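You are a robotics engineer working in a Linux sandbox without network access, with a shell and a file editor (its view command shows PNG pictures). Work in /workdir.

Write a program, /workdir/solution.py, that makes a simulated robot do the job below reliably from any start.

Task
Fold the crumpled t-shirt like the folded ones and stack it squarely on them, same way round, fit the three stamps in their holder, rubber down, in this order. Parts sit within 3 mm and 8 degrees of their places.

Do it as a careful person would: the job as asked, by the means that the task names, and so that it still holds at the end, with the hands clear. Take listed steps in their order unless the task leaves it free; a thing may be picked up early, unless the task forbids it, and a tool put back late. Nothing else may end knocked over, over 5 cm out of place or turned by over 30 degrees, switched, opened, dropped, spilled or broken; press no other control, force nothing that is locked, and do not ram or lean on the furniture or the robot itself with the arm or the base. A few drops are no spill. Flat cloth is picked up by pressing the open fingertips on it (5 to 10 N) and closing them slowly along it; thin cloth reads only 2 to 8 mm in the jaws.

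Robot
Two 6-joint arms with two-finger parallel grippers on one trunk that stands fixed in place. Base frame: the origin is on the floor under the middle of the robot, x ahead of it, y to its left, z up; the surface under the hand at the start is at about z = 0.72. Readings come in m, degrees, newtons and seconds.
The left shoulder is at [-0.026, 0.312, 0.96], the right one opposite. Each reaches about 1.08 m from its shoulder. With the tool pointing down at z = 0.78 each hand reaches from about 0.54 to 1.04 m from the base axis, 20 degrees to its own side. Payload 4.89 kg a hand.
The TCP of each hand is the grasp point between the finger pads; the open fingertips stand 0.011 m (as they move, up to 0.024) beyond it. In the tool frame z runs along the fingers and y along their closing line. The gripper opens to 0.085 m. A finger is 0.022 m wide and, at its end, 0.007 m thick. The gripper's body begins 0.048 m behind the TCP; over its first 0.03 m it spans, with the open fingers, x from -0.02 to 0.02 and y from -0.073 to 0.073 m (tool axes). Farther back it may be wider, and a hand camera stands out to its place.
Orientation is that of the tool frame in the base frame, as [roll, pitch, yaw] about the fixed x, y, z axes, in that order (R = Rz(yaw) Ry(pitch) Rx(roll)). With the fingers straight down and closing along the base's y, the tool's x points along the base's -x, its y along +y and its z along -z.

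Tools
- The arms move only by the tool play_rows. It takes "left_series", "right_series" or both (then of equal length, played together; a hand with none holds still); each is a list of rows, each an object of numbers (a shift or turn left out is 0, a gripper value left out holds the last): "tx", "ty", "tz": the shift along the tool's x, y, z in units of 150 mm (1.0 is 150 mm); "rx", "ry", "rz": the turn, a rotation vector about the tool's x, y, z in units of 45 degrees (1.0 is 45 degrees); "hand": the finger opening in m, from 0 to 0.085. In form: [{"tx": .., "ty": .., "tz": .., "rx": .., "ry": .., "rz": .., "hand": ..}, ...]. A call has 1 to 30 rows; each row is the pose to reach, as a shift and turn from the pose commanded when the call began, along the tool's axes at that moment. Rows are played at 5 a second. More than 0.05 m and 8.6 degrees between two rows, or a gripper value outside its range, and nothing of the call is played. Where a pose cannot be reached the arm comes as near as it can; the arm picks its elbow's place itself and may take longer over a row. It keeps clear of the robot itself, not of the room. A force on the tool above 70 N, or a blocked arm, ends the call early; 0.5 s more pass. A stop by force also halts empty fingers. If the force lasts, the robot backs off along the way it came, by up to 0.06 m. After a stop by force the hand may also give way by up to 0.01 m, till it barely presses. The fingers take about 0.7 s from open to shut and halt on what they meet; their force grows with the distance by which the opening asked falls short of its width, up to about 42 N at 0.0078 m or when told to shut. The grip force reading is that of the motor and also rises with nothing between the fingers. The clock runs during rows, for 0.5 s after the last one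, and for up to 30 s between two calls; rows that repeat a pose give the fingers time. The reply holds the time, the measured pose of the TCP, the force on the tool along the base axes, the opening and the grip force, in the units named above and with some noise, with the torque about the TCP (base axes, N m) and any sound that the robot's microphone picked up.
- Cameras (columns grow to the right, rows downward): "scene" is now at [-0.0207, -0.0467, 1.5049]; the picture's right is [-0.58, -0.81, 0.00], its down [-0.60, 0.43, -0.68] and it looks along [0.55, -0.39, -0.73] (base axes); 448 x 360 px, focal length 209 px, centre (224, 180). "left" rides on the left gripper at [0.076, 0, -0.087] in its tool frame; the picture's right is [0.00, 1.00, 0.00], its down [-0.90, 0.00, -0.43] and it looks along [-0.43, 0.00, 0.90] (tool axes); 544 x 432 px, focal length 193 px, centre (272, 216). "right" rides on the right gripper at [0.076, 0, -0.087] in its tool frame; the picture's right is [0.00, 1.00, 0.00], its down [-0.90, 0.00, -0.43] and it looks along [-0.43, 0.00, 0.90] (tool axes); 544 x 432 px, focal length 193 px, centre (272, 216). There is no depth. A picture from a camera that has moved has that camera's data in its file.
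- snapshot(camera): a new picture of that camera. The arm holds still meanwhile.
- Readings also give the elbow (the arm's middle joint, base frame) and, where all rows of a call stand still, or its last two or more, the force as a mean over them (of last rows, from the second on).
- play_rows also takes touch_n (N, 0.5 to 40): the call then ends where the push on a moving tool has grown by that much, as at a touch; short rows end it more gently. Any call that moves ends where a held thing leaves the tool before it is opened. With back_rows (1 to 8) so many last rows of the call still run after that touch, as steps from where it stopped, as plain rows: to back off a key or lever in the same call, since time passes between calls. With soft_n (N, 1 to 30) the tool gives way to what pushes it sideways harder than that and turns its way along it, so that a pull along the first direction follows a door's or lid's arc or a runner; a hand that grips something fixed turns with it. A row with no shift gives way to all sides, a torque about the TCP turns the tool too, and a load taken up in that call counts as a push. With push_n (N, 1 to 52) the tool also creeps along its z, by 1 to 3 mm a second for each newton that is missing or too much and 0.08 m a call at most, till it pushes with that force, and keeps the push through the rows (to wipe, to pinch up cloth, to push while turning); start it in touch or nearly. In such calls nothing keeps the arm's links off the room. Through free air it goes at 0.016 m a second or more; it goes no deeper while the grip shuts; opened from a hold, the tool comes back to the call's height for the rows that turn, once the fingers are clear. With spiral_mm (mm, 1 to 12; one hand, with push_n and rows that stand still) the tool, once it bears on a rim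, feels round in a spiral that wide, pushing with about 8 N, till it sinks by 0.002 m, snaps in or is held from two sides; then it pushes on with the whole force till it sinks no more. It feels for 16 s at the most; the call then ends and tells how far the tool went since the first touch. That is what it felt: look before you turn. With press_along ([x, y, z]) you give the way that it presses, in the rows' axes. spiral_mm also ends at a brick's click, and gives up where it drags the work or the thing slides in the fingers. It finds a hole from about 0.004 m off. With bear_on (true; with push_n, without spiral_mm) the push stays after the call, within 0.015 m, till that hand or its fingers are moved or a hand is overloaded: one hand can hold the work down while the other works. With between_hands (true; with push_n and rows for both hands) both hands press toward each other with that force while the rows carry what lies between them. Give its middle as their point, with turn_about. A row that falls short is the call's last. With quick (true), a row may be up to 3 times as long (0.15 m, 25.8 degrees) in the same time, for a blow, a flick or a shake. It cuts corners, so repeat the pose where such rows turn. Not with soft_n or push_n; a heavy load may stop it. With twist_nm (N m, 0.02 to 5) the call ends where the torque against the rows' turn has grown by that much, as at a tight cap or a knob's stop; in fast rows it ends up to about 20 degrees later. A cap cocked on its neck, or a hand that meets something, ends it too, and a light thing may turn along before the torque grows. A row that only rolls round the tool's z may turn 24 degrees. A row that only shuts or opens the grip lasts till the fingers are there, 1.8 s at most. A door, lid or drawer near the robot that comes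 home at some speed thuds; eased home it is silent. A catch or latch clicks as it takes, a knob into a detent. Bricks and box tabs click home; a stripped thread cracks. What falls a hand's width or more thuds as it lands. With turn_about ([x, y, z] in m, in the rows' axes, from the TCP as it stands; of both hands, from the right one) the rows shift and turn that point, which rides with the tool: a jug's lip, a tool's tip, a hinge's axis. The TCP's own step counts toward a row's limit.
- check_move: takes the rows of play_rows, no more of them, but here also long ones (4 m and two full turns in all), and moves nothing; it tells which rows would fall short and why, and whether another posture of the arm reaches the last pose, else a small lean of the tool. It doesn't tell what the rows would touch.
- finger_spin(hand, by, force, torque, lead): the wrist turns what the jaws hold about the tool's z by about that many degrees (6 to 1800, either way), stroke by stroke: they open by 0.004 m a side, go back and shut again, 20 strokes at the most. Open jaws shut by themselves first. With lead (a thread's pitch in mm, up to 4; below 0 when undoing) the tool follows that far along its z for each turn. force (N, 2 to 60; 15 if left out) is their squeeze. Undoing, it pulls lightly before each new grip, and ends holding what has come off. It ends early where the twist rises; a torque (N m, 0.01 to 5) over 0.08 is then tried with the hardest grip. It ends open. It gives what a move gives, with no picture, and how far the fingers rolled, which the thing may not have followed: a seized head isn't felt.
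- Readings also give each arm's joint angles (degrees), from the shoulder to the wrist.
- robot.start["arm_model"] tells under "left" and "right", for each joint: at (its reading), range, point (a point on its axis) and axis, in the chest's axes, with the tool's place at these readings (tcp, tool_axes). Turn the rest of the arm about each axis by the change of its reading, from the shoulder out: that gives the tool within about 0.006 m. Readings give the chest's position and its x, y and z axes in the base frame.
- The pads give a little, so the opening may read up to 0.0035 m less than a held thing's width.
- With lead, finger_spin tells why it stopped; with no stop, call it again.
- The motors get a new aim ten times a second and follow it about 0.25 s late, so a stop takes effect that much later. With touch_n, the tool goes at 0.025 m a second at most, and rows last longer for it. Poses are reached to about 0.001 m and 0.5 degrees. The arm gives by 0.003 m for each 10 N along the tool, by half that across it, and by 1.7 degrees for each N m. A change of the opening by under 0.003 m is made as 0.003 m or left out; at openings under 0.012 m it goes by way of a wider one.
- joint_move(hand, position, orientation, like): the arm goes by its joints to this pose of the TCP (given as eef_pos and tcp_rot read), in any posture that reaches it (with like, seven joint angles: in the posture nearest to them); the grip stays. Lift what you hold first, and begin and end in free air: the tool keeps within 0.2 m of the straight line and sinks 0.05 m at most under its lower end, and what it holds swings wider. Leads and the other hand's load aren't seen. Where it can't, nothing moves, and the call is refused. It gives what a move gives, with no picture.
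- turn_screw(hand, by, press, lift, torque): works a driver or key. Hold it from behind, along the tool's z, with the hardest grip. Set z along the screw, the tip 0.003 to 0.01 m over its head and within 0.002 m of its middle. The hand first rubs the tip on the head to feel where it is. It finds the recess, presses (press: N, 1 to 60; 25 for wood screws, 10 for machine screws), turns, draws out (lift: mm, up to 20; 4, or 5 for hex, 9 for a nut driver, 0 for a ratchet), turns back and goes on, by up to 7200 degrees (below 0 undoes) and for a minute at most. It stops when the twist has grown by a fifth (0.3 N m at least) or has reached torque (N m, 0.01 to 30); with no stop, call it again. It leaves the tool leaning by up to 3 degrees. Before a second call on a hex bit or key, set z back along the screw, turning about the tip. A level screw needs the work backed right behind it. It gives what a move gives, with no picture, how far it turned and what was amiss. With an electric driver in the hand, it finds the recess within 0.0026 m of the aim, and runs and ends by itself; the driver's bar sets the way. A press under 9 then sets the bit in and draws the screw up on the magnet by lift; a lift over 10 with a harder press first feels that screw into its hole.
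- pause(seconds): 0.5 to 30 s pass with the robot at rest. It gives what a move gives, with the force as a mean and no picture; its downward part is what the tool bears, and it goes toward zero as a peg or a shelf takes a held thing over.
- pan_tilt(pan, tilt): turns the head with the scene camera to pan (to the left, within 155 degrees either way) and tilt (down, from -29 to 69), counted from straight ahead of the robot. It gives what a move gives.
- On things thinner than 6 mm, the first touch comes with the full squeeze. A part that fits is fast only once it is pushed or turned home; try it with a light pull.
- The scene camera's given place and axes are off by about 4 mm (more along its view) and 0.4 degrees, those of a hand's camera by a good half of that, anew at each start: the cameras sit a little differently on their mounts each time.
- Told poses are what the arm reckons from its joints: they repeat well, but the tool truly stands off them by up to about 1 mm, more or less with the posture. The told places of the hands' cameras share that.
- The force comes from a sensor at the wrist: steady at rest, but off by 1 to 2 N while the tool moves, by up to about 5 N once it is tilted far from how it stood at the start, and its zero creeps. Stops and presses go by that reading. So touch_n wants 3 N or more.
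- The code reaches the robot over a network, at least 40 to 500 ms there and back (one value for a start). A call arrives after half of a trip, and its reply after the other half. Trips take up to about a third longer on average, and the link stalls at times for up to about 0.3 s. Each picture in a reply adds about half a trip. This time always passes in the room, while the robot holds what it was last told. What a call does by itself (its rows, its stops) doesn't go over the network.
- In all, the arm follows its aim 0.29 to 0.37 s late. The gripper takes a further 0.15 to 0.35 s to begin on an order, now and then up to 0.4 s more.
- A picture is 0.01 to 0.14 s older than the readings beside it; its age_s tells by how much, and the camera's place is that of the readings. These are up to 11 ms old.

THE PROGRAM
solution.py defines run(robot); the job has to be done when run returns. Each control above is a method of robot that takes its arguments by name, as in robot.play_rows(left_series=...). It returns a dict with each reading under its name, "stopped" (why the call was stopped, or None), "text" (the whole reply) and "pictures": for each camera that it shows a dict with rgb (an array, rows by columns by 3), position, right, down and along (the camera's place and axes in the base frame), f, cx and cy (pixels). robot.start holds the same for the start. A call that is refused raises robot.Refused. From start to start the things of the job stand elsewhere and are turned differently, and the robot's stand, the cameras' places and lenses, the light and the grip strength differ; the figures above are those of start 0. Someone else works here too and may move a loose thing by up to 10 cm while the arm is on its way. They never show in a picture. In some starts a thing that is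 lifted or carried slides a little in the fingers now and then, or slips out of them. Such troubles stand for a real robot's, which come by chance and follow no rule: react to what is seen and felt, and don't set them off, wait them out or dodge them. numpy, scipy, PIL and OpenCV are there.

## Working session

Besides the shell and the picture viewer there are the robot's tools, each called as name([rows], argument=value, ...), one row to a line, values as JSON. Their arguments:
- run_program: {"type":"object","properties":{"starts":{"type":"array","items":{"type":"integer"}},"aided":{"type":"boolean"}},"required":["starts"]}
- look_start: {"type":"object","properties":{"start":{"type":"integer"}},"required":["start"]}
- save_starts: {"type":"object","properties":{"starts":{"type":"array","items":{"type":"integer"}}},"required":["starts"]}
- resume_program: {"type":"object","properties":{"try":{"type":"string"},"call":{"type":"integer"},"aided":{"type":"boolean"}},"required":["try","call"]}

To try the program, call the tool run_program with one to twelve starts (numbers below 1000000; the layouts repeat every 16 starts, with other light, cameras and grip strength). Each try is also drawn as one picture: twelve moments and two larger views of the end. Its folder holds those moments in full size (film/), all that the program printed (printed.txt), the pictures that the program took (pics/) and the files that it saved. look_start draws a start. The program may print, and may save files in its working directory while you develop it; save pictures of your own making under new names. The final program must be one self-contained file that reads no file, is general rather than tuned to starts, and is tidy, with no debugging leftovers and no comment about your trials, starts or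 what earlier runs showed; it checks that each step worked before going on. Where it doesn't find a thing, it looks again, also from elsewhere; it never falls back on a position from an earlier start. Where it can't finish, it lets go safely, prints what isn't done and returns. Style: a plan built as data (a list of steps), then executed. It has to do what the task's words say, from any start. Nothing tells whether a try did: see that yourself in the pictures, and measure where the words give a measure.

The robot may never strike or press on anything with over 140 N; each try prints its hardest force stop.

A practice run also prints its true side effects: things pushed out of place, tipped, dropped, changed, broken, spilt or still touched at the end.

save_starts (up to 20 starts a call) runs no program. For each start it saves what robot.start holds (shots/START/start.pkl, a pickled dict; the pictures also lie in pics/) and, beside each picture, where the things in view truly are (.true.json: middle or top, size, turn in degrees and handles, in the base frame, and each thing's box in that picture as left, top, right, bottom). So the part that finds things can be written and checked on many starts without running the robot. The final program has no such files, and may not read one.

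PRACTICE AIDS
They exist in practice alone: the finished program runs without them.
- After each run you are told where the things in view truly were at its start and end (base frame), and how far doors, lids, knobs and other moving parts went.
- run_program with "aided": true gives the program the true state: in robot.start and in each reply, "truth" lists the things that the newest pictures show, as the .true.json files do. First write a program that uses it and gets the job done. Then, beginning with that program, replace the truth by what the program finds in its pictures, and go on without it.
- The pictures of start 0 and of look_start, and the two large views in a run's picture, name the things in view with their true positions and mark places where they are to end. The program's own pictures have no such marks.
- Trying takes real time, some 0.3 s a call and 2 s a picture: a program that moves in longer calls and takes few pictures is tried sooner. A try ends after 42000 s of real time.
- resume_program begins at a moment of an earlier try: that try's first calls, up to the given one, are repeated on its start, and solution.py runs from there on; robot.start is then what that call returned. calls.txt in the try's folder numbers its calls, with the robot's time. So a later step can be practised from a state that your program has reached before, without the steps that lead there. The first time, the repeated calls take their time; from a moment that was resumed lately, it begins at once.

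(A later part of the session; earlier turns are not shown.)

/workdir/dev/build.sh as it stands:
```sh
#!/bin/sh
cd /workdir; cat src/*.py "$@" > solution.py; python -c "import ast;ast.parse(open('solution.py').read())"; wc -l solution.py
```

```bash
cd /workdir && cat src/e_ways.py src/f_worker.py
```

```text
# ---------------------------------------------------------------- finding room for the arms
# A track is a row of poses of the closed fingertips, and begins where they take hold. Choices of
# tracks come as an array (choice, track, pose, 6). A way gives each track a hand and its TCP poses.
# A margin is the distance by which something keeps within its limits.

PARKED = {hand: pose((0.02, 0.77 * SIDE[hand]), 1.2, 60 * SIDE[hand]) for hand in HANDS}
DODGES = np.vstack([lean * heading(np.arange(0, 360, 90)) for lean in (16, 32)])
PINCH_LEAN = 12
AMPLE, ENOUGH, BARELY = 0.06, -0.003, -0.008
BERTH, TRAVEL_BERTH = 0.017, 0.04
RISES = ((0.93, ()), (1.07, ()), (0.93, HANDS[:1]), (0.93, HANDS[1:]), (0.93, HANDS), (1.23, ()))
BETWEEN = 4

Way = namedtuple("Way", "poses margin")


def tracks_at(tracks, places):
    """Tracks given in a thing's own frame, for each of its places."""
    tracks, places = np.asarray(tracks), np.reshape(places, (-1, 1, 1, 3))
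    return pose(placed(tracks[..., :2], places), tracks[..., 2], tracks[..., 3] + places[..., 2],
                turned(tracks[..., 4:], places[..., 2]))


def chained(*parts):
    """Tracks put together from their parts; a part with one choice goes with all choices of the others."""
    parts = [np.array(part, ndmin=4) for part in parts]
    count = max(len(part) for part in parts)
    return np.concatenate([np.broadcast_to(part, (count, *part.shape[1:])) for part in parts], 2)


def soft_least(*margins):
    margins = np.clip(np.broadcast_arrays(*margins, AMPLE), -1, 1)
    return -0.012 * np.log(np.exp(-margins / 0.012).sum(0))


def filled(hand, poses, pivots=None):
    """The poses with others in between, on arcs round the pivots or else round the arm's foot."""
    facing = 0.0 if pivots is None else 90 * SIDE[hand]
    pivots = np.broadcast_to(ARM_FOOT[hand] if pivots is None else pivots, poses[:, :2].shape)
    out = poses[:, :2] - pivots
    columns = [*pivots.T, norm(out), wrap(bearing(out) - facing) + facing, *poses[:, 2:].T]
    steps = np.arange((len(poses) - 1) * BETWEEN + 1) / BETWEEN
    x, y, radius, angle, *rest = (np.interp(steps, np.arange(len(poses)), column) for column in columns)
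    return np.column_stack([np.stack([x, y], -1) + radius[:, None] * heading(angle), *rest])


def arm_margin(room, hand, p, berth=BERTH):
    """The arm's margin to its limits, to the trunk and, beyond the berth, to tall things."""
    stretch, links = posture(hand, p).stretch, arm_links(hand, p)
    margins = [STRETCH_LIMIT + 0.01 - stretch, stretch - STRETCH_LEAST, 0.002 * (ROLL_LIMIT - abs(roll(hand, p))),
               clear_of_itself(links)]
    if room:
        spots = np.moveaxis(np.linspace(links[..., :7, 0, :], links[..., :7, 1, :], 7), 0, -3)
        gaps = np.hypot(room.tall_distance_at(spots[..., :2]), np.maximum(spots[..., 2] - TALL_Z, 0)) - LINK_RADII[:7]
        margins.append(gaps.min((-1, -2)) - berth)
    return np.min(margins, 0)


def both_margin(room, poses, berth=BERTH):
    poses = {**PARKED, **poses}
    apart = arms_apart(poses["left"], poses["right"])
    return np.minimum(apart, np.minimum(*(arm_margin(room, hand, poses[hand], berth) for hand in HANDS)))


def finely(poses):
    """The poses on the straight steps through each hand's row of poses."""
    return {hand: np.linspace(p[:-1], p[1:], 5, axis=1).reshape(-1, 6) for hand, p in poses.items()}


def closing_way(p):
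    """The way in which the outer finger closes at a pinch; the fingers lean a little that way."""
    line = heading(p[..., 3] + 90)
    return line * np.sign(np.round(dot(line, p[..., 4:]), 3))


def with_approach(poses):
    """The poses of a track, after that from which its pinch begins."""
    first = poses[..., :1, :]
    return np.concatenate([first + pose(-0.02 * closing_way(first), 0.02), poses], -2)


def hand_poses(room, hand, tracks, role, flip, dodge, pinch_too=vec(0)):
    """One hand's TCP poses for one track of each choice, and their margins; a dodge is added to its lean."""
    tips = tracks[:, role]
    poses = tips.copy()
    if dodge is not None:
        sideways = heading(tips[:, 0, 3])
        poses[:, 0, 4:] += sideways * np.clip(0.7 * dot(sideways, dodge), -PINCH_LEAN, PINCH_LEAN) * pinch_too[:, None]
        poses[:, 1:, 4:] += dodge
    for _ in range(2):
        poses[..., :3] = tips[..., :3] - fingertip(0) * pointing(poses)
        if dodge is not None:
            poses[:, 1:] = within_reach(hand, poses[:, 1:])
    poses[..., 3] += flip
    if tracks.shape[1] == 2:
        across = wrap(bearing(SIDE[hand] * (tips - tracks[:, 1 - role])) - 90)
        poses[..., 3] = np.unwrap(poses[..., 3] - across, period=360) + across
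        poses[..., 3] -= 360 * np.round(roll(hand, poses).mean(-1, keepdims=True) / 360)
    else:
        poses[..., 3] -= 360 * np.round(roll(hand, poses) / 360)
    awkward = 0.0004 * norm(poses[..., 4:] - tips[..., 4:]).max(-1) + 0.00003 * abs(roll(hand, poses)).max(-1)
    awkward += 0.0001 * abs(np.diff(poses[..., 3])).sum(-1)
    return poses, np.minimum(arm_margin(room, hand, with_approach(poses)).min(-1), AMPLE - awkward)


def dodging_poses(room, hand, tracks, role, flip, wanted):
    """The same, with the hand leaning out of the way where room is tight; at the pinch it leans sideways only."""
    poses, margins = hand_poses(room, hand, tracks, role, flip, vec(0, 0))
    tight = np.flatnonzero((-0.08 < margins) & (margins < wanted))
    at_pinch = arm_margin(room, hand, with_approach(poses[tight, :1])).min(-1) < wanted - 0.005
    outwards = tracks[tight, role, -1, :2] - tracks[tight, role - 1, -1, :2]
    for dodge in DODGES if len(tight) else ():
        leaning, gains = hand_poses(room, hand, tracks[tight], role, flip, dodge, at_pinch)
        if tracks.shape[1] == 2:
            gains = np.minimum(gains, norm(outwards) - 0.11 - 0.0042 * unit(outwards) @ dodge)
        better = gains > margins[tight] + 0.005
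        poses[tight[better]], margins[tight[better]] = leaning[better], np.minimum(gains[better], wanted + 0.004)
    return poses, margins


def ways_for(room, tracks, wanted, may_lean=True):
    """All choices of tracks, for each way of sharing them out to the hands and of turning these."""
    for order in itertools.permutations(HANDS, tracks.shape[1]):
        variants = [[dodging_poses(room, hand, tracks, role, flip, wanted) if may_lean else
                     hand_poses(room, hand, tracks, role, flip, None) for flip in (0, 180)]
                    for role, hand in enumerate(order)]
        for chosen in itertools.product(*variants):
            poses, margins = dict(zip(order, (p for p, _ in chosen))), [margin for _, margin in chosen]
            hopeful, apart = np.min(margins, 0) > -0.04, np.full(len(tracks), -0.2)
            both = {**PARKED, **{hand: p[hopeful] for hand, p in poses.items()}}
            apart[hopeful] = arms_apart(both["left"], both["right"]).min(-1)
            yield Way(poses, soft_least(*margins, apart))


def margins_of(room, tracks):
    """The best margin that each choice of tracks has."""
    return np.max([way.margin for way in ways_for(room, tracks, 0.022)], 0)


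def best_way(room, tracks, merits=AMPLE, may_lean=True):
    """The best way through one of the choices, filled in; merits are other margins of the choices."""
    ways = list(ways_for(room, np.asarray(tracks), 0.01, may_lean))
    scores = soft_least([way.margin for way in ways], merits)
    best = (-np.inf, None)
    for index in np.argsort(-scores, axis=None)[:25]:
        variant, choice = np.unravel_index(index, scores.shape)
        poses = {hand: p[choice] for hand, p in ways[variant].poses.items()}
        pivots = sum(poses.values())[:, :2] / 2 if len(poses) == 2 else None
        poses = {hand: filled(hand, p, pivots) for hand, p in poses.items()}
        if may_lean:
            poses = {hand: np.vstack([p[:1], within_reach(hand, p[1:])]) for hand, p in poses.items()}
        margin = both_margin(room, finely({hand: with_approach(p) for hand, p in poses.items()})).min()
        best = max(best, (soft_least(margin, scores[variant, choice]), Way(poses, margin)), key=lambda pair: pair[0])
    return best[1]


def above(hand, p, height, slant):
    """The pose p taken up to this height, on a slant towards the arm's foot."""
    rise, inwards = max(0, height - p[2]), ARM_FOOT[hand] - p[:2]
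    return within_reach(hand, p + pose(np.clip(norm(inwards) - 0.38, 0, slant * rise) * unit(inwards), rise))


def shortfall(room, poses, leeway):
    """By how much a route lacks the leeway; near its ends it need not have more room than these have."""
    poses = finely(poses)
    margins = both_margin(room, poses, TRAVEL_BERTH)
    wanted = [margins[end] + 0.2 * np.min([norm(p[:, :3] - p[end, :3]) + (norm(p[-1] - p[0]) < 1) for p in poses.values()], 0)
              for end in (0, -1)]
    return np.max(np.minimum(leeway, np.minimum(*wanted)) - margins)


def route(room, here, goals, leeway):
    """Rows of poses for both hands through free air: the plainest route that has room."""
    best = (np.inf, None)
    for plainest in range(3):
        for height, slanting in RISES if room else RISES[-1:]:
            up, over = ({hand: above(hand, p, height, 3 * (hand in slanting)) for hand, p in ends.items()}
                        for ends in (here, goals))
            detours = ([[]],
                       [[{**up, hand: over[hand]}] for hand in HANDS],
                       [[{**up, hand: PARKED[hand]}, {**over, hand: PARKED[hand]}] for hand in HANDS] + [[PARKED]])
            for detour in detours[plainest]:
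                stations = [here, up, *detour, over, goals]
                poses = {hand: filled(hand, np.array([station[hand] for station in stations])) for hand in HANDS}
                poses = {hand: np.vstack([within_reach(hand, p[:-1]), p[-1:]]) for hand, p in poses.items()}
                best = min(best, (shortfall(room, poses, leeway), poses), key=lambda pair: pair[0])
                if best[0] < 0.006:
                    return poses
    return best[1]


def legs_of(poses, speed, first=0, last=-1, gaps={}):
    """The legs through filled poses, from one of the original poses to a later one."""
    stations = range(0, len(next(iter(poses.values()))), BETWEEN)
    return [Leg({hand: p[i + 1] for hand, p in poses.items()}, speed, gaps) for i in range(stations[first], stations[last])]


# ---------------------------------------------------------------- looking and handling

CAMERA_BACK = 0.076
FULL_GAP = 0.016
PINCH_PUSH = 6
VANTAGES = [(0.40, 0.80, 1.28), (0.62, 0.72, 1.22), (0.62, 0.25, 1.25), (0.42, 0.22, 1.28),
            (0.30, 0.90, 1.25), (0.50, 0.50, 1.32), (0.75, 0.45, 1.15)]


class Worker(Arms):
    """The two arms, and what is known of the room and the things in it."""

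    def __init__(self, robot):
        super().__init__(robot)
        self.vantages, self.overviews = itertools.cycle(VANTAGES), {"left": [], "right": [], "scene": []}
        self.room = self.pile = self.holder = self.flat_places = None
        self.shirt_near = self.shirt_angle = self.heart_end = self.cloth = None
        self.stamps_near, self.combed = {}, set()
        self.way, self.leeway, self.setbacks = None, 0.015, 0

    def move(self, *legs):
        """Plays the legs; if they end early, the arms are given more room from then on."""
        reply = self.play(*legs)
        if cut_short(reply):
            self.leeway += 0.0 if "left the tool" in reply["text"] else 0.01
            raise Setback(f"a move ended early ({reply['stopped'] or 'out of reach'})")

    def travel(self, goals, gaps={}):
        """Takes hands through free air to these poses; a hand that has none is parked."""
        poses = route(self.room, {hand: self.pose(hand) for hand in HANDS}, {**PARKED, **goals}, self.leeway)
        self.move(*legs_of(poses, BRISK, 0, 1), *legs_of(poses, FAST, 1, -2, gaps), *legs_of(poses, BRISK, -2, -1, gaps))

    def view(self, hand, middle, z, half, cell):
        return View(self.snapshot(hand), Grid(middle - half, middle + half, cell), z, self.gap(hand))

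    def look(self, middle, height, z=TABLE_Z, half=0.42, cell=0.002, turn=0):
        """A view of the place from the hand that gets over it best."""
        choices = []
        for hand, lean in itertools.product(HANDS, range(0, 60, 5)):
            outwards = unit(middle - ARM_FOOT[hand])
            p = pose(middle, z, bearing(outwards) / 2 + turn, outwards * lean)
            p[:3] -= height * pointing(p)
            choices.append((min(both_margin(self.room, {hand: p}), 0.03) - 0.0003 * lean, hand, p))
        _, hand, p = max(choices, key=lambda choice: choice[0])
        self.travel({hand: p}, {hand: OPEN})
        return self.view(hand, middle, z, half, cell)

    def look_closely(self, middle, z, half, cell, yaw=90.0):
        """Two views from straight above and from opposite sides, so that the camera's errors cancel."""
        choices = []
        for hand, turn in itertools.product(HANDS, range(-75, 91, 15)):
            yaws = yaw + turn + vec(0, 180)
            poses = pose(middle + CAMERA_BACK * heading(yaws), z + 0.115, yaws)
            poses[:, 3] -= 360 * np.round(roll(hand, poses) / 360)
            choices.append((min(both_margin(self.room, {hand: poses}).min(), 0.03) - 0.0003 * abs(turn), hand, poses))
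        _, hand, poses = max(choices, key=lambda choice: choice[0])
        for p in sorted(poses, key=lambda p: abs(p[3] - self.pose(hand)[3])):
            self.travel({hand: p}, {hand: OPEN})
            yield self.view(hand, middle, z, half, cell)

    def pinch(self, way, span=0.04):
        """Presses the open fingertips on the cloth's edge and closes them along it, the inner one resting."""
        todo = {hand: poses[0] for hand, poses in way.poses.items()}
        inwards = {hand: pose(closing_way(p), 0) for hand, p in todo.items()}
        for attempt in range(3):
            down = {hand: raised(p, 0.003 + fingertip(span) - fingertip(0)) + inwards[hand] * (0.008 * attempt - span / 2)
                    for hand, p in todo.items()}
            if attempt == 0:
                over = [{hand: within_reach(hand, raised(p, by)) for hand, p in down.items()} for by in (0.05, 0.035, 0.02)]
                self.travel(max(over, key=lambda poses: min(both_margin(self.room, poses), 0)), dict.fromkeys(todo, span))
                self.move(Leg(down, 0.1))
                self.check_cloth_unmoved(next(iter(todo)))
                self.way, self.cloth, self.heart_end = way, None, None
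            else:
                self.move(grip_leg(todo, span), Leg({hand: raised(p, 0.02) for hand, p in down.items()}, GENTLE),
                          Leg(down, 0.1))
            rest = {hand: self.aim(hand) for hand in todo}
            closing = [Leg({hand: p + inwards[hand] * span / 2 * share for hand, p in rest.items()}, span / 1.1,
                           dict.fromkeys(todo, span * (1 - share))) for share in (1 / 3, 2 / 3, 1)]
            self.play(*[grip_leg(todo, span)] * 3, *closing, grip_leg(todo, 0.0), push_n=PINCH_PUSH)
            if max(map(self.gap, todo)) > FULL_GAP:
                self.move(grip_leg(todo, 0.0))
            if max(map(self.gap, todo)) > FULL_GAP:
                raise Setback("the fingers met something hard")
            todo = {hand: p for hand, p in todo.items() if self.gap(hand) < EMPTY_GAP}
            if not todo:
                return
        raise Setback("the fingers caught no cloth")

    def check_cloth_unmoved(self, hand):
        cloth, view = self.cloth, self.view(hand, self.pose(hand)[:2], self.cloth.view.z, 0.09, 0.003)
        depth, unprinted = (cloth.grid.read(cloth.grid.depth(mask), view.grid.points)
                            for mask in (cloth.mask, ~cloth.mask | cloth.view.blue()))
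        gone = view.seen & (depth > 0.012) & (unprinted > 0.045) & (view.red_blue > -0.1)
        come = view.blue() & (depth < -0.03) & (from_pile(self, view.grid.points) > 0.04)
        if view.grid.area(gone | come) > 0.001 * (1 + 2 * self.setbacks):
            raise Setback("the shirt no longer lies as it was seen")

    def carry(self, *legs):
        """Moves what the hands hold, and makes sure that they still do."""
        self.move(*legs)
        if not all(map(self.holds, self.way.poses)):
            raise Setback("it slipped out of the fingers")

    def release(self, by=0.026, sweep=0.0):
        """Opens the fingers, sweeps on to comb down what they held, and draws them back along themselves."""
        poses, self.way = self.way.poses, None
        for length in np.linspace(sweep, 0, 4):
            swept = {hand: self.aim(hand) + pose(length * unit(p[-1, :2] - p[-2, :2]), 0) for hand, p in poses.items()}
            if both_margin(self.room, swept) > ENOUGH:
                break
        back = {hand: p - np.append(0.04 * pointing(p), np.zeros(3)) for hand, p in swept.items()}
        back, up = ({hand: within_reach(hand, raised(p, rise)) for hand, p in back.items()} for rise in (0, 0.05))
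        self.move(Leg({}, gaps={hand: min(self.gap(hand) + by, OPEN) for hand in poses}), Leg(swept, 0.08),
                  Leg(back, 0.12), Leg(up if both_margin(self.room, up) > ENOUGH else back, BRISK))

    def let_go(self):
        """Sets down whatever is still held: at the end of its way if that is near, else back where it lay."""
        self.cloth = None
        if not self.way:
            return
        poses = self.way.poses
        off = sum(norm(p[:, :3] - self.pose(hand)[:3]) for hand, p in poses.items()) / len(poses)
        if off[-1] > 0.04 and any(map(self.holds, poses)):
            self.shirt_near = np.mean([p[0, :2] for p in poses.values()], 0)
            with contextlib.suppress(Setback):
                self.play(*[Leg({hand: raised(p[i], 0.006) for hand, p in poses.items()}, GENTLE)
                            for i in range(off.argmin(), -1, -1)])
        with contextlib.suppress(Setback):
            self.release(0.02)
```

```bash
cd /workdir && cat src/g_find.py src/h_spread.py
```

```text
# ---------------------------------------------------------------- steps: looking round

def overviews(camera, pictures, balance):
    gap = OPEN if camera in HANDS else None
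    return [View({**picture, "balance": balance}, ROOM_GRID, TABLE_Z, gap) for picture in pictures]


def survey(work):
    """Maps the tables from several places, and tells the pile from the crumpled shirt."""
    for x, y, z in itertools.islice(work.vantages, 4):
        work.travel({hand: pose((x, y * SIDE[hand]), z) for hand in HANDS}, dict.fromkeys(HANDS, OPEN))
        for hand in HANDS:
            work.overviews[hand].append(work.snapshot(hand))
        if not work.overviews["scene"]:
            work.call("pan_tilt", pan=0, tilt=55)
            work.overviews["scene"].append(work.snapshot("scene"))
    views = []
    for camera, pictures in work.overviews.items():
        work.balances[camera] = colour_balance(overviews(camera, pictures, 0))
        views += overviews(camera, pictures, work.balances[camera])
    work.room = room = Room(views)
    if len(room.shirts) < 2:
        raise Setback("the pile and the crumpled shirt are not both in view")
    for pile in room.shirts[:4]:
        with contextlib.suppress(Setback):
            work.pile = find_pile(work, room.middle(pile))
            heap = next(piece for piece in room.shirts if piece is not pile)
            work.shirt_near = room.middle(heap)
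            room.settle(pile, heap)
            work.flat_places = places_to_fold(room, work.pile)
            return
    raise Setback("none of the shirts in view is folded")


def find_pile(work, near):
    """The place of the pile's top shirt."""
    for height in (0.33, 0.42):
        cloth = Cloth(work.look(near, height, PILE_Z - 0.004, 0.26, 0.0015))
        fit, near = cloth.packet(), cloth.middle
        if cloth.whole:
            break
    if not fit or fit.share < 0.85 or not 0.031 < cloth.area < 0.045:
        raise Setback("the pile is not in view")
    return fit.place


def from_pile(work, points):
    """How far points lie outside the pile's edges."""
    return np.max(abs(unplaced(points, work.pile) - PACKET_MIDDLE) - vec(PACKET_LENGTH, PACKET_WIDTH) / 2, -1)


def find_shirt(work):
    """The shirt as it lies on the table now, or None if it shows nowhere beside the pile."""
    if work.cloth:
        return work.cloth
    elsewhere = [vec(0.55, y) for y in (0.0, 0.5, -0.5, 0.95, -0.95)]
    for near in [work.shirt_near] + sorted(elsewhere, key=lambda spot: norm(spot - work.shirt_near)):
        with contextlib.suppress(Setback):
            for height, turn in ((0.53, 0), (0.53, 0), (0.6, 70)):
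                view = work.look(near, height, TABLE_Z + 0.008, turn=turn)
                points = view.grid.points
                work.cloth = Cloth(view, (from_pile(work, points) < 0.035) | (work.room.clearance(points) < -0.12))
                work.shirt_near = near = work.cloth.middle
                if work.cloth.whole and norm(near - points.mean((0, 1))) < 0.15:
                    break
        if work.cloth:
            return work.cloth


def find_holder(work):
    """Measures the holder's place and tells which way round it stands."""
    room = work.room
    round_pile = placed(PACKET_MIDDLE + 0.25 * heading(np.arange(0, 360, 90)), work.pile)
    for near in [room.middle(piece) for piece in room.holders[:3]] + list(round_pile):
        with contextlib.suppress(Setback):
            rough = holder_in(work.look(near, 0.28, RIM_Z, 0.25), near)
            views = work.look_closely(rough[:2], RIM_Z, 0.14, 0.0007, rough[2])
            work.holder = agreed_place([pockets_matched(view, holder_in(view, rough[:2])) for view in views], 360)
            return
    raise Setback("the holder is not in view")


def agreed_place(places, symmetry):
    first, second = places
    turn = wrap(second[2] - first[2], symmetry)
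    if norm(second[:2] - first[:2]) > 0.014 or abs(turn) > 10:
        raise Setback("two views disagree")
    return vec(*(first[:2] + second[:2]) / 2, first[2] + turn / 2)


def find_stamp(work, stamp):
    """The stamp's place, and the close views of it."""
    offsets = [vec(-0.05, 0)] + [radius * heading(angle) for radius in (0.17, 0.33) for angle in range(210, -150, -60)]
    for spot in [*work.stamps_near.get(stamp.name, ()), *placed(offsets, (*work.holder[:2], work.pile[2]))]:
        with contextlib.suppress(Setback):
            overview = work.look(spot, 0.25, TABLE_Z + STAMP_HEIGHT, 0.33, 0.0012)
            seen = {each.name: marks for each in STAMPS if (marks := marks_in(overview, each))}
            work.stamps_near.update(seen)
            for mark in sorted(seen.get(stamp.name, ()), key=lambda mark: norm(mark - spot))[:2]:
                with contextlib.suppress(Setback):
                    views = list(work.look_closely(mark, TABLE_Z + STAMP_HEIGHT, 0.085, 0.0005))
                    return agreed_place([stamp_in(view, stamp, mark) for view in views], stamp.symmetry), views
    raise Setback(f"the {stamp.name} stamp is not in view")


# ---------------------------------------------------------------- steps: spreading the shirt out

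PINCH_DEPTH = 0.03
DROP, USUAL_SLACK = 0.31, 0.08
MIRRORS = np.array([(1, 1), (1, -1)])

Hold = namedtuple("Hold", "corner inwards length")
HEM_HOLD = Hold(vec(-SHIRT_LENGTH, 0.125), vec(1, 0), 0.41)
SLACK_HOLD = Hold(vec(-SHIRT_LENGTH, 0.1), vec(1, 0), 0.41)
SHOULDER_HOLD = Hold(vec(-0.041, 0.122), vec(-0.92, -0.39), 0.37)


def pinch_pose(edge, inwards, depth=PINCH_DEPTH, z=TABLE_Z):
    """Where the fingertips meet when they take an edge; they lean a little towards the cloth."""
    return pose(edge + depth * inwards, z + 0.002, bearing(inwards) - 90, 3 * inwards)


def lay_track(end, yaw, along, length, lean=30, rest=0.014, drag=0.04, z=TABLE_Z):
    """Lays hanging cloth of this length down by drawing it along; its leading face comes to lie below."""
    behind = vec(length + drag, length + drag - 0.02, (length + drag + 0.05) / 2, 0.07, 0)
    heights = vec(length + 0.04, length - 0.01, length / 2 + 0.02, 0.05, rest)
    return pose(end - behind[:, None] * along, z + heights, yaw, np.outer(vec(0, 0, 0.35, 0.7, 1), -lean * along))


def lay_down(work, poses, first, sweep=0.0):
    """Follows a way that ends with a lay track, and lets go."""
    work.carry(*legs_of(poses, BRISK, first, -5))
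    work.shirt_near = np.mean([p[::BETWEEN][[-4, -1], :2] for p in poses.values()], (0, 1))
    work.move(*legs_of(poses, 0.3, -5, -2), *legs_of(poses, GENTLE, -2))
    work.release(sweep=sweep)


def lifted_ends(starts):
    """Tracks from pinches at the two ends of a drawn-out shirt up, and apart till it is taut."""
    line = unit(starts[::-1, :2] - starts[:, :2])
    lifts = pose(starts[:, :2] + 0.015 * line, TABLE_Z + DROP + 0.08, bearing(line) - 90)
    return np.stack([starts, lifts, lifts - pose(USUAL_SLACK / 2 * line, 0)], 1)


def draw_out(work, cloth, starts, span=0.04):
    """Lifts the shirt by the first of these pinches that is in reach, and draws it out, the print's heart to the left."""
    length = 0.49
    places, clear = work.room.places(mirrored([(0.06, 0.04), (-length, 0.11)]), 1200)
    next_holds = [lifted_ends(np.array([pinch_pose(vec(0, 0), vec(-1, 0)), pinch_pose(vec(-length, y), vec(1, 0))]))
                  for y in (0.07, -0.07)]
    fitness = soft_least(clear + 0.02, *(margins_of(work.room, tracks_at(hold, places)) for hold in next_holds))
    lay = lay_track(vec(0, 0), 90, vec(1, 0), length, lean=20, drag=0.0)
    lay[0, 2] += 0.05
    for start in starts:
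        by_leaf = cloth.print and (start[:2] - cloth.print.middle) @ turned(cloth.print.collarwards, -90) > 0.1
        foot_distances = [norm(places[:, :2] - foot) + 9 * (norm(start[:2] - foot) > 1.0) for foot in ARM_FOOT.values()]
        upright = 0.2 * (1.15 - np.min(foot_distances, 0))
        merits = soft_least(fitness, upright, (-0.07 if by_leaf else 0.07) * heading(places[:, 2])[:, 1])
        good = np.argsort(-merits)[:150]
        first = [[start, pose(start[:2], lay[0, 2], start[3])]]
        way = best_way(work.room, chained(first, tracks_at([lay], places[good])), merits[good])
        if way.margin > ENOUGH:
            work.pinch(way, span)
            lay_down(work, way.poses, 0)
            return True
    return False


def by_tip(work, cloth):
    """Draws the shirt out by a cuff, or else by whatever stands out."""
    cuff, tips = cloth.find(CUFF), cloth.tips()[:6]
    if cuff.share > 0.92:
        tips = np.vstack([cloth.nearest(cuff.at((-0.108, 0.236))), tips])
    return draw_out(work, cloth, [pinch_pose(tip, unit(cloth.inwards(tip) + unit(cloth.middle - tip)), 0.035)
                                  for tip in tips if work.room.clearance(tip) > -0.03])


def onward_margins(work, places, face_up):
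    """The margins for taking a shirt, laid down broadside at these places, by its hem to where it is folded."""
    hem = tracks_at([[pinch_pose(vec(-0.33, y), vec(1, 0))] for y in (0.125, -0.125)], places)
    flat_place = work.flat_places[0][0]
    lay = tracks_at(flat_tracks(HEM_HOLD, face_up), flat_place)
    turn = abs(wrap(places[:, 2] + 180 * face_up - flat_place[2]))
    return soft_least(margins_of(work.room, chained(hem, lay[:, :, -1:])) + 0.01, 0.0006 * (90 - turn))


def broadside_way(work, cloth, ends):
    """The best way from pinches at the two ends up, apart and down; the first end is taken for the heart's."""
    first = lifted_ends(np.array([pinch_pose(end, unit(cloth.inwards(end) + unit(far - end)))
                                  for end, far in (ends, ends[::-1])]))
    half = norm(first[0, -1, :2] - first[1, -1, :2]) / 2
    places, clear = work.room.places(mirrored([(0.03, half + 0.01), (-0.17, 0.19), (-0.34, 0.14)]), 1500)
    lays = [lay_track(vec(0, y), -90 - 90 * np.sign(y), vec(1, 0), DROP, 0, 0.012, 0.01) for y in (half, -half)]
    choices, merits = [], []
    for face_up in (True, False):
        fitness = soft_least(clear + 0.02, onward_margins(work, places, face_up))
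        good = np.argsort(-fitness)[:120]
        choices.append(chained(first if face_up else first[::-1], tracks_at(lays, places[good])))
        merits.append(fitness[good])
    return best_way(work.room, np.vstack(choices), np.concatenate(merits))


def by_ends(work, cloth):
    """Pulls a drawn-out shirt taut between its ends, and lays it down broadside."""
    ends = cloth.ends()
    if norm(ends[0] - ends[1]) < 0.38 or cloth.area > 0.7 * SHIRT_AREA:
        return False
    ways = (broadside_way(work, cloth, pair) for pair in (ends, ends[::-1]))
    way = next((way for way in ways if way.margin > ENOUGH), None)
    if not way:
        return False
    work.pinch(way)
    work.carry(*legs_of(way.poses, BRISK, 0, 1))
    wider = pull_taut(work) - 0.015 - USUAL_SLACK
    outwards = {hand: unit(way.poses[hand][:, :2] - way.poses[other(hand)][:, :2]) for hand in HANDS}
    lay_down(work, {hand: p + pose(outwards[hand] * wider / 2, 0) for hand, p in way.poses.items()}, 2)
    work.heart_end = min(way.poses.values(), key=lambda p: norm(p[0, :2] - ends[0]))[-1, :2]
    return True


def pull_taut(work):
    """Draws the hands apart till the cloth between them pulls, and tells how far that was."""
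    here = {hand: work.pose(hand) for hand in HANDS}
    apart = {hand: p + pose(0.09 * unit(p[:2] - here[other(hand)][:2]), 0) for hand, p in here.items()}
    work.play(Leg(apart, 0.05), touch_n=3)
    return sum(norm(work.pose(hand)[:2] - p[:2]) for hand, p in here.items())


def flat_tracks(hold, face_up):
    """Tracks, in the shirt's own frame, that lay it on its face from a hold at two corners."""
    along = vec(-np.sign(hold.inwards[0]), 0)
    return [lay_track((corner + PINCH_DEPTH * inwards) * (1, -1 if face_up else 1),
                      bearing(inwards) - 90 + 180 * face_up, along, hold.length, 10, 0.011)
            for corner, inwards in zip(hold.corner * MIRRORS, hold.inwards * MIRRORS)]


def lay_flat(work, cloth, hold, corners, angle):
    """Lifts the shirt by two corners of one end, and lays it down where it can be folded."""
    if cloth.print or hold is not HEM_HOLD or work.heart_end is None:
        face_up = bool(cloth.print) and cloth.print.collarwards @ heading(angle) > 0
    else:
        face_up = (work.heart_end - corners.mean(0)) @ heading(angle + 90) > 0
    onwards, firsts = np.sign(hold.inwards[0]) * heading(angle), []
    for corner, inwards in zip(corners, turned(hold.inwards * MIRRORS, angle)):
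        start = pinch_pose(cloth.edge(corner, inwards, 0.015), inwards)
        firsts.append([start, pose(start[:2] + 0.08 * onwards, TABLE_Z + hold.length + 0.06, start[3])])
    places, fitness = work.flat_places
    way = best_way(work.room, chained(firsts, tracks_at(flat_tracks(hold, face_up), places)), fitness)
    if way.margin < BARELY:
        return False
    work.pinch(way)
    work.combed.clear()
    lay_down(work, way.poses, 0, 0.045 * face_up)
    return True


def by_edge(work, cloth, shape, hold):
    fit = cloth.find(shape)
    found = fit.share > 0.93 and cloth.area > 0.45 * SHIRT_AREA
    return found and lay_flat(work, cloth, hold, fit.at(hold.corner * MIRRORS), fit.place[2])


def by_hem(work, cloth):
    return by_edge(work, cloth, HEM, HEM_HOLD)


def by_shoulders(work, cloth):
    return by_edge(work, cloth, SHOULDERS, SHOULDER_HOLD)


def by_corner(work, cloth):
    """Takes a shirt that lies in a triangle by the slack edge at its narrow tip, which is the hem."""
    edge = cloth.slack_edge()
    if not edge or cloth.area < 0.5 * SHIRT_AREA:
        return False
    tip, along = edge
    angle = bearing(along) + 90 * np.sign((cloth.middle - tip) @ turned(along, 90))
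    corners = tip + 0.13 * along + turned(vec(0, SLACK_HOLD.corner[1]) * MIRRORS, angle)
    return lay_flat(work, cloth, SLACK_HOLD, corners, angle)


def off_pile(work):
    """Draws a shirt that lies on the pile back onto the table."""
    work.cloth = stack_seen(work)
    collar = pinch_pose(placed(vec(-0.012, 0), work.pile), -heading(work.pile[2]), 0.045, PILE_Z)
    if not draw_out(work, work.cloth, [collar], 0.06):
        raise Setback("the shirt is out of reach")


def back_of(cloth):
    """The fit of a shirt that lies spread out on its face, or None."""
    fit = not cloth.print and cloth.area > 0.8 * SHIRT_AREA and cloth.find(BODY)
    return fit if fit and fit.share > 0.95 else None


def rolled_sides(cloth, place):
    """The sides on which the shoulder is rolled under."""
    depths = cloth.grid.read(cloth.grid.depth(cloth.mask), placed(vec(-0.058, 0.155) * MIRRORS, place))
    return vec(1, -1)[depths < -0.018]


def by_sleeve(work, cloth):
    """Draws a sleeve out from under the body, where its cuff shows."""
    fit = back_of(cloth)
    for side in rolled_sides(cloth, fit.place) if fit else ():
        outline = unplaced(cloth.outline, fit.place)
        out = np.where(abs(outline[:, 0] + 0.17) < 0.09, side * outline[:, 1], 0)
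        start = pinch_pose(outline[out > out.max() - 0.004].mean(0), vec(0, -side), 0.018)
        track = [start, raised(start, 0.012), pose((-0.125, 0.215 * side), TABLE_Z + 0.012, start[3])]
        way = best_way(work.room, tracks_at([track], fit.place))
        if out.max() > 0.162 and way.margin > ENOUGH:
            work.pinch(way)
            work.move(*legs_of(way.poses, 0.1))
            work.release()
            return True
    return False


def doubled_sides(cloth, place):
    """The sides on which the sleeve lies doubled back on top: short, with a sharp corner at the shoulder."""
    x, y = unplaced(cloth.outline, place).T

    def reach(side, level_x):
        return (side * y * (abs(x - level_x) < 0.028)).max()

    return [side for side in (1, -1) if reach(side, -0.06) > reach(side, -0.176) + 0.015 and (side * y).max() < 0.205]


def by_combing(work, cloth):
    """Combs a sleeve that lies doubled back outwards with shut fingers."""
    fit = back_of(cloth)
    for side in doubled_sides(cloth, fit.place) if fit else ():
        ends = np.array([(-0.08, 0.085), (-0.12, 0.25)]) * (1, side)
        outwards = unit(ends[1] - ends[0])
        way = best_way(work.room, tracks_at([pose(ends, TABLE_Z + 0.007, bearing(outwards) - 90, 15 * outwards)], fit.place))
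        if way.margin > ENOUGH and side not in work.combed:
            (hand, poses), = way.poses.items()
            work.combed.add(side)
            work.travel({hand: raised(poses[0], 0.04)}, {hand: 0.0})
            work.cloth = None
            work.move(Leg({hand: poses[0]}, 0.1), *legs_of(way.poses, 0.15), Leg({hand: raised(poses[-1], 0.04)}, GENTLE))
            return True
    return False


def is_smooth(cloth, fit):
    creased = cloth.creased(fit.place, vec(-0.39, -0.1), vec(-0.06, 0.1))
    sleeves_out = not len(rolled_sides(cloth, fit.place)) and not doubled_sides(cloth, fit.place)
    return fit.bend() < 0.02 and creased < 0.065 and sleeves_out


HOLDS = (*[by_sleeve] * 2, *[by_combing] * 5, *[by_hem] * 3, by_shoulders, *[by_corner] * 2, by_ends, by_tip)
SMOOTHING = (by_sleeve, by_combing, by_hem)


def spread_shirt(work):
    """Takes the best hold that the shirt offers, again and again, till it lies flat on its face within reach."""
    holds = list(HOLDS)
    for _ in range(20):
        cloth = find_shirt(work)
        if not cloth:
            off_pile(work)
            continue
        fit = back_of(cloth)
        foldable = fit and folding_margins(work.room, fit.place, unplaced(cloth.outline, fit.place)) > BARELY
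        worthwhile = holds if not foldable else [] if is_smooth(cloth, fit) else [h for h in SMOOTHING if h in holds]
        hold = next((hold for hold in dict.fromkeys(worthwhile) if hold(work, cloth)), None)
        if hold is by_tip:
            holds = list(HOLDS)
        elif hold:
            holds.remove(hold)
        elif foldable:
            work.shirt_angle = fit.place[2]
            return
        else:
            raise Setback("the shirt offers no hold within reach")
    raise Setback("the shirt will not lie flat")
```

```bash
cd /workdir && cat dev/mockall.sh && sh dev/build.sh dev/dbg.py && (time NOISE=1 SEED=3 sh dev/mockall.sh 9 14) 2>&1 | tail -20; grep -h "turn_over" tmp/mock9/log.txt tmp/mock14/log.txt | grep best_way | cut -c1-260
```

```text
cd /workdir; printf '%s\n' ${@:-0 1 3 4 5 6 8 9 10 11 13 14} | xargs -P2 -I{} sh -c 'timeout 400 python dev/mock.py {} > tmp/mock{}.out 2>&1'
for L in ${@:-0 1 3 4 5 6 8 9 10 11 13 14}; do echo "== $L $(grep best_way tmp/mock$L/log.txt | head -16| awk '{printf "%s:%s ",substr($2,1,5),$4*1000}') $(grep -c WARN tmp/mock$L/log.txt)W $(grep -o ' t [0-9.]*' tmp/mock$L/log.txt | tail -1)"; grep -E 'PRINT|Error' tmp/mock$L/log.txt | grep -v 'All steps' | uniq | head -3 | cut -c1-150; done
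1993 solution.py
== 9 stamp:82 draw_:80 broad:10 lay_f:15 first:-5 first:-4 first:-17 first:-17 first:6 first:-32 first:-24 first:-28 first:-2 first:-4 first:-4 first:24  0W  t 354.2
== 14 stamp:84 draw_:55 broad:20 lay_f:28 first:13 first:11 first:33 turn_:37 pat_d:18 stamp:86 stamp:94 stamp:69  0W  t 336.8

real	3m21.877s
user	6m12.043s
sys	0m2.185s
  # turn_over best_way 0.020 lroll@2.0:20,lself@0.0:84 {'left': ([0.33, 0.09, 0.75, -48.58], [0.4, 0.7, 0.79, -89.34, -52.0, -0.23])} cpu 0.1
  # turn_over best_way 0.037 lself@0.0:56,lnear@0.0:58 {'left': ([0.31, 0.17, 0.75, 106.33], [0.38, 0.59, 0.8, 93.68, -19.96, -33.28])} cpu 0.2
```

```bash
cd /workdir && cat dev/mock.py | head -150; cat dev/stk.py; cat tmp/t13.py; cat tmp/t12.py
```

```text
# kinematic mock with a scripted shirt. usage: mock.py layout
import sys,pickle,json,os,glob
L=int(sys.argv[1]); os.makedirs(f'/workdir/tmp/mock{L}',exist_ok=True); os.chdir(f'/workdir/tmp/mock{L}')
exec(compile(open('/workdir/solution.py').read(),'/workdir/solution.py','exec'))
def load(f):
    p={k:np.array(v) if isinstance(v,list) else v for k,v in json.load(open(f[:-4]+'.json')).items()}; p['rgb']=cv2.imread(f)[:,:,::-1].copy(); return p
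SV=sorted(glob.glob(f'/workdir/runs/009_start{L}/s*sv*.png')); VIEWS=[View(load(f),ROOM_GRID,TABLE_Z,None if 'scene' in f else .085) for f in SV]
Room0=Room; ROOM=Room0(VIEWS); Room=lambda v:ROOM
T={}
for f in glob.glob(f'/workdir/shots/{L}/pics/*.true.json'):
    for t in json.load(open(f))['things']:
        if not(t['name'].startswith('folded') and t['centre'][2]<.74): T[t['name']]=t
for f in glob.glob(f'/workdir/runs/009_start{L}/true*.json'): T.update(json.load(open(f)))
t=T.get('folded blue t-shirt') if L!=6 else dict(centre=[.35,.2],yaw=-45); PC=vec(*t['centre'][:2],t['yaw']+90); PILE=vec(*placed(vec(.107,0),PC),PC[2])
HOLD=vec(*ROOM.middle(ROOM.holders[0]),PC[2]); ST={s.name:vec(*T[s.name+' stamp']['centre'][:2],T[s.name+' stamp']['yaw']+90) if s.name+' stamp' in T else vec(*placed(vec(-.1,s.pocket[1]),HOLD),20) for s in STAMPS}
hp=load(glob.glob('/workdir/runs/007_start2/s*heap*.png')[0]); c=vec(*HEAPS[2]); HEAP=Cloth(View(hp,Grid(c-.2,c+.2,.002),.728,.085)).outline-c
o=T['blue t-shirt']; full=lambda a,b:pattern(a,b)[0]
SH=dict(poly=HEAP,place=vec(*HEAPS[L],bearing(vec(*o['own_corners'][3][:2])-HEAPS[L])-bearing(hp['own'][3,:2]-c)),pr=None,n=0)
class Mock:
    class Refused(Exception): pass
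    def __init__(s):
        s.start=pickle.load(open(f'/workdir/shots/{L}/start.pkl','rb')); s.st=dict(s.start); s.st['text']=''; s.st['t']=0; s.start['truth']=list(T.values()); s.held=None
    def pan_tilt(s,**k): return dict(s.st)
    def snapshot(s,camera):
        if camera=='scene': return dict(pictures=s.start['pictures'],text='')
        R=Rotation.from_euler('xyz',s.st[camera+'_tcp_rot'],degrees=True).as_matrix()
        p=dict(position=s.st[camera+'_eef_pos']+R@[.076,0,-.087],right=R@[0,1,0],down=R@[-.9025,0,-.4307],along=R@[-.4307,0,.9025],f=192.7,cx=272,cy=216)
        im=np.full((432,544,3),(200,186,156),np.uint8)
        def fill(q,z,col): cv2.fillPoly(im,[(np.stack(project(p,q,z),-1).clip(-2000,2000)*16).round().astype('i4')],col,cv2.LINE_AA,4)
        def pr(pl,z):
            for y,r,col in ((.049,.02,(220,70,70)),(0,.024,(240,240,230)),(-.049,.014,(50,130,90))): fill(placed(circle(2*r)[0]+(0,y),pl),z,col)
        B=(105,146,158); fill(placed(PACKET[0],PILE),.758,B); pr(vec(*placed(vec(-.138,0),PILE),PILE[2]),.758)
        z=SH.get('z',.728); fill(placed(SH['poly'],SH['place']),z,B)
        if SH['pr'] is not None: pr(vec(*placed(vec(*SH['pr'][:2]),SH['place']),SH['place'][2]+SH['pr'][2]),z)
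        fill(placed(rectangle(*HOLDER_SIZE)[0],HOLD),RIM_Z,(230,140,68))
        for st in STAMPS: fill(placed(st.shape[0]+st.pocket,HOLD),RIM_Z,(190,116,56))
        for st,col in zip(STAMPS,((220,80,70),(230,205,70),(70,130,95))): fill(placed(st.shape[0],ST[st.name]),.752,(205,160,100)); fill(placed(circle(.014)[0],ST[st.name]),.752,col)
        p['rgb']=im; return dict(pictures={camera:p},text='')
    def play_rows(s,**k):
        a=Arms(s); a.readings=s.st; R0={h:Rotation.from_euler('xyz',s.st[h+'_tcp_rot'],degrees=True) for h in HANDS}; p0={h:vec(*s.st[h+'_eef_pos']) for h in HANDS}
        hs=[h for h in HANDS if h+'_series' in k]; n=len(k[hs[0]+'_series']); assert n<=30; s.st['t']=round(s.st['t']+n*.2+1,1); w=where(1)
        for i in range(n):
            for h in hs:
                v=np.array([[0]*6]+[list(r.values())[:6] for r in k[h+'_series']]); d=v[i+1]-v[i]; q=3 if k.get('quick') else 1
                assert (Rotation.from_rotvec(v[i,3:]*45,degrees=True).inv()*Rotation.from_rotvec(v[i+1,3:]*45,degrees=True)).magnitude()<.15*q and norm(d[:3])*.15<=.05*q,(d,q)
                s.st[h+'_eef_pos']=(p0[h]+R0[h].apply(v[i+1,:3]*.15*(.2 if w=='pull_taut' else .6 if 'touch_n' in k and w!='grip_stamp' else 1))).round(4).tolist(); s.st[h+'_tcp_rot']=(R0[h]*Rotation.from_rotvec(v[i+1,3:]*45,degrees=True)).as_euler('xyz',degrees=True).tolist()
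                if 'hand' in k[h+'_series'][i]: s.st[h+'_finger_gap']=max(.004,k[h+'_series'][i]['hand']+.009*(w=='grip_stamp'))
                s.st[h+'_grasp_force']=15; p=a.pose(h); st=posture(h,p).stretch
                if arm_margin(ROOM,h,p)<-.008: log('WARN margin',h,i,p,arm_margin(ROOM,h,p),arm_margin(None,h,p))
                if st>.815 or st<.16 or abs(roll(h,p))>168: log('WARN',h,i,p,st,roll(h,p))
            ap=arms_apart(a.pose('left'),a.pose('right'))
            if ap<-.005: log('WARN apart',i,ap)
        return dict(s.st)
RNG=np.random.default_rng(int(os.environ.get('SEED',0))+100*L); NOISE=float(os.environ.get('NOISE',0))
rel0=Worker.release
def release(w,*a,**k):
    who=where(4); P=w.way.poses; E=np.array([p[-1] for p in P.values()]); S=np.array([p[-1-4*BETWEEN] for p in P.values()]); d=unit((E-S).mean(0)[:2]); m=E[:,:2].mean(0); ang=bearing(d)
    F0=np.array([p[0] for p in P.values()]); FU=(E[norm(F0[:,:2]-SH['place'][:2]).argmin(),:2]-m)@turned(d,90)>0
    if 'draw_out' in who: SH.update(poly=np.array([(.02,.01),(-.15,.07),(-.47,.08),(-.46,-.08),(-.15,-.04),(.02,-.01)]),place=vec(*m,ang),pr=(-.23,.01,-90),z=.728)
    elif 'by_ends' in who: SH.update(poly=np.vstack([[(-.105,0)],OPEN_SIDE[5:],np.multiply(OPEN_SIDE[:4:-1],(1,-1))]),place=vec(*(m+.11*d),ang),pr=(-.14,0,0) if FU else None)
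    elif 'lay_flat' in who:
        e=RNG.uniform(-1,1,3)*NOISE; d=turned(d,7*e[2]); m=m+.008*e[:2]
        SH.update(poly=FLAT[0],place=vec(*(m+.069*d),bearing(d)) if 'shoulders' in where(5) else vec(*(m-.395*d),bearing(d)+180),pr=None,n=0)
    elif 'fold_side' in who: SH['n']+=len(P); SH.update(poly=[0,full(SLANTED_SIDE,OPEN_SIDE),full(FOLDED_SIDE,OPEN_SIDE),full(FOLDED_SIDE,SLANTED_SIDE),STRIP[0],STRIP[0]][SH['n']])
    elif 'fold_across' in who: SH.update(poly=PACKET[0],pr=None)
    elif 'turn_over' in who:
        on=E[0,2]>.785; d=unit(list(P.values())[0][-1,:2]-list(P.values())[0][-3,:2]); SH.update(place=vec(*(m+.062*d),bearing(d)),z=.777 if on else .728,pr=(-.144,0,0) if on else None)
    elif 'set_down' in who: n=min(ST,key=lambda k:norm(ST[k][:2]-F0[0,:2])); ST[n]=vec(*E[0,:2],ST[n][2]+E[0,3]-F0[0,3]); log('MOVED',n,F0[0,:2],E[0,:2])
    elif 'vcarry' in who: SH.update(place=PILE,z=.777)
    elif 'carry_to' in who: SH.update(place=PILE,z=.777)
    rel0(w,*a,**k)
Worker.release=release
t=time.time(); run(Mock()); print0('time',time.time()-t)
# stk.py run starts: top views (target frame) of 'seen' shots + peeks
exec(open('/workdir/dev/lib.py').read())
import re
run=int(sys.argv[1]); ims=[]; N=int(os.environ.get('N',6))
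class G2:
    def __init__(s,pl,h,c): g=Grid((-.107-h,-h),(-.107+h,h),c); s.own=g; s.points=placed(g.points,pl); s.cell=c
for L in sys.argv[2:]:
    d=glob.glob(f'/workdir/runs/{run:03d}_*{L}')[0] if L[0]=='_' else f'/workdir/runs/{run:03d}_start{L}'
    S={int(l.split()[1]):l for l in open(d+'/log.txt').read().split('\n') if l.startswith('SEEN')}; row=[]
    for f in sorted(glob.glob(d+'/s*_seen*png')+glob.glob(d+'/s*peek*png')):
        p=load(f); n=int(os.path.basename(f)[1:4])
        if 'peek' in f:
            if int(os.environ.get('OB',1))==0: continue
            u,v=project(p,p['own'][:,:2].mean(0),p['own'][:,2].mean()); im=cv2.resize(cv2.getRectSubPix(p['rgb'],(100,100),(float(u),float(v))),(256,256),interpolation=cv2.INTER_CUBIC); t=''
        elif n in S:
            l=S[n]; pl=vec(*eval(re.search(r'\[.*\]',l)[0])); z=float(l.split(']')[1].split()[0]); t=l.split()[2]+' '+l.split('thick')[1].replace('share ','')
            g=G2(pl,.16,.00125); im=up(View(p,g,z+.015).rgb); dots(im,g.own,rectangle(.229,.189)[0][::3]+(-.107,0),(255,0,0),1,0)
            for q,col in zip(p.get('own',[]),((255,0,0),(255,128,0),(0,255,0),(0,255,255),(255,0,255))): dots(im,g.own,unplaced(q[:2],pl),col,1,2)
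        else: continue
        row.append(label(np.ascontiguousarray(im[:256,:256]),'%s:%s %s'%(L,n,t)))
    while len(row)%N: row.append(row[0]*0)
    ims+=row
save(ims,N)
exec(open('/workdir/dev/lib.py').read())
for f in shot(21,38,'stamp')[:8]:
    p=load(f); c=vec(.684,.273); v=View(p,Grid(c-.085,c+.085,.0005),.752,.085); d=norm(v.grid.points-c)
    def m(k): return np.round([np.median(a[k]) for a in (v.red_green,v.green_blue,v.red_blue)],2)
    ring=(d>.013)&(d<.019)
    print(os.path.basename(f)[:30],'heart',m(d<.003),'wood',m(ring),'table',m((d>.05)&(d<.07)),'orange share %.2f'%v.orange()[ring].mean(),'red %.2f'%v.red()[d<.004].mean(),marks_in(v,STAMPS[0]))
    try: print('   ',stamp_in(v,STAMPS[0],c))
    except Setback as e: print('   ',e)
exec(open('/workdir/dev/lib.py').read())
import re
for run in (18,20):
  for d in sorted(glob.glob(f'/workdir/runs/{run:03d}_start*')):
    S={int(l.split()[1]):l for l in open(d+'/log.txt').read().split('\n') if l.startswith('SEEN')}; out=[]
    for f in sorted(glob.glob(d+'/s*_seen*png')):
        n=int(os.path.basename(f)[1:4])
        if n not in S: continue
        l=S[n]; p=load(f)
        try: pl=vec(*eval(re.search(r'\[.*\]',l)[0])); z=float(l.split(']')[1].split()[0])
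        except Exception: out.append('?'+l[:60]); continue
        c=placed(PACKET_MIDDLE,pl); v=View(p,Grid(c-.11,c+.11,.001),z+.035); g=v.grid
        r,gr=blobs(g,v.red(),.0002),blobs(g,g.opened(v.green(),.002),.0001)
        if not r or not gr: out.append(l.split()[2]+' none'); continue
        h,lf=(unplaced(g.points[m[0]].mean(0),pl) for m in (r,gr))
        out.append('%s[%+.0f x%.0f y%.0f w%.0f t%s]'%(l.split()[2],90-bearing(h-lf),(h+lf)[0]*500,(h+lf)[1]*500,norm(h-lf)*1000,l.split('thick')[1].split()[0] if 'thick' in l else ''))
    print(d[-12:],' '.join(out))
```

```bash
cd /workdir && cp -r src tmp/src_r22 && sh dev/build.sh dev/dbg.py dev/e15.py && timeout 500 python dev/mock.py 3; grep -E "Traceback|PRINT|SQUARE|SEEN" tmp/mock3/log.txt | cut -c1-160
```

```text
2026 solution.py
All steps are done.
time 64.38389730453491
SEEN 81 folded [0.3371, 0.2698, 170.0319] 0.72 x -0.212 -0.003 y -0.090 0.089 thick 118 share 1.00
SEEN 93 plain [0.49, -0.1455, 0.8192] 0.762 x -0.214 0.006 y -0.091 0.093 thick 76 share 1.00
SEEN 102 pats [0.49, -0.1455, 0.8192] 0.762 x -0.214 0.006 y -0.091 0.093 thick 76 share 1.00
SQUARE True 0.005535493672668534 [-0.136 -0.003] 1.7745246002546935
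SEEN 112 back [0.3371, 0.2698, 170.0319] 0.72 x -0.206 0.005 y -0.089 0.090 thick 118 share 1.00
SEEN 122 saw [0.49, -0.1455, 0.8192] 0.762 x -0.214 0.006 y -0.091 0.093 thick 76 share 1.00
SEEN 131 pats [0.49, -0.1455, 0.8192] 0.762 x -0.214 0.006 y -0.091 0.093 thick 76 share 1.00
SQUARE True 0.005535493672668534 [-0.136 -0.003] 1.7745246002546935
PRINT All steps are done.
```

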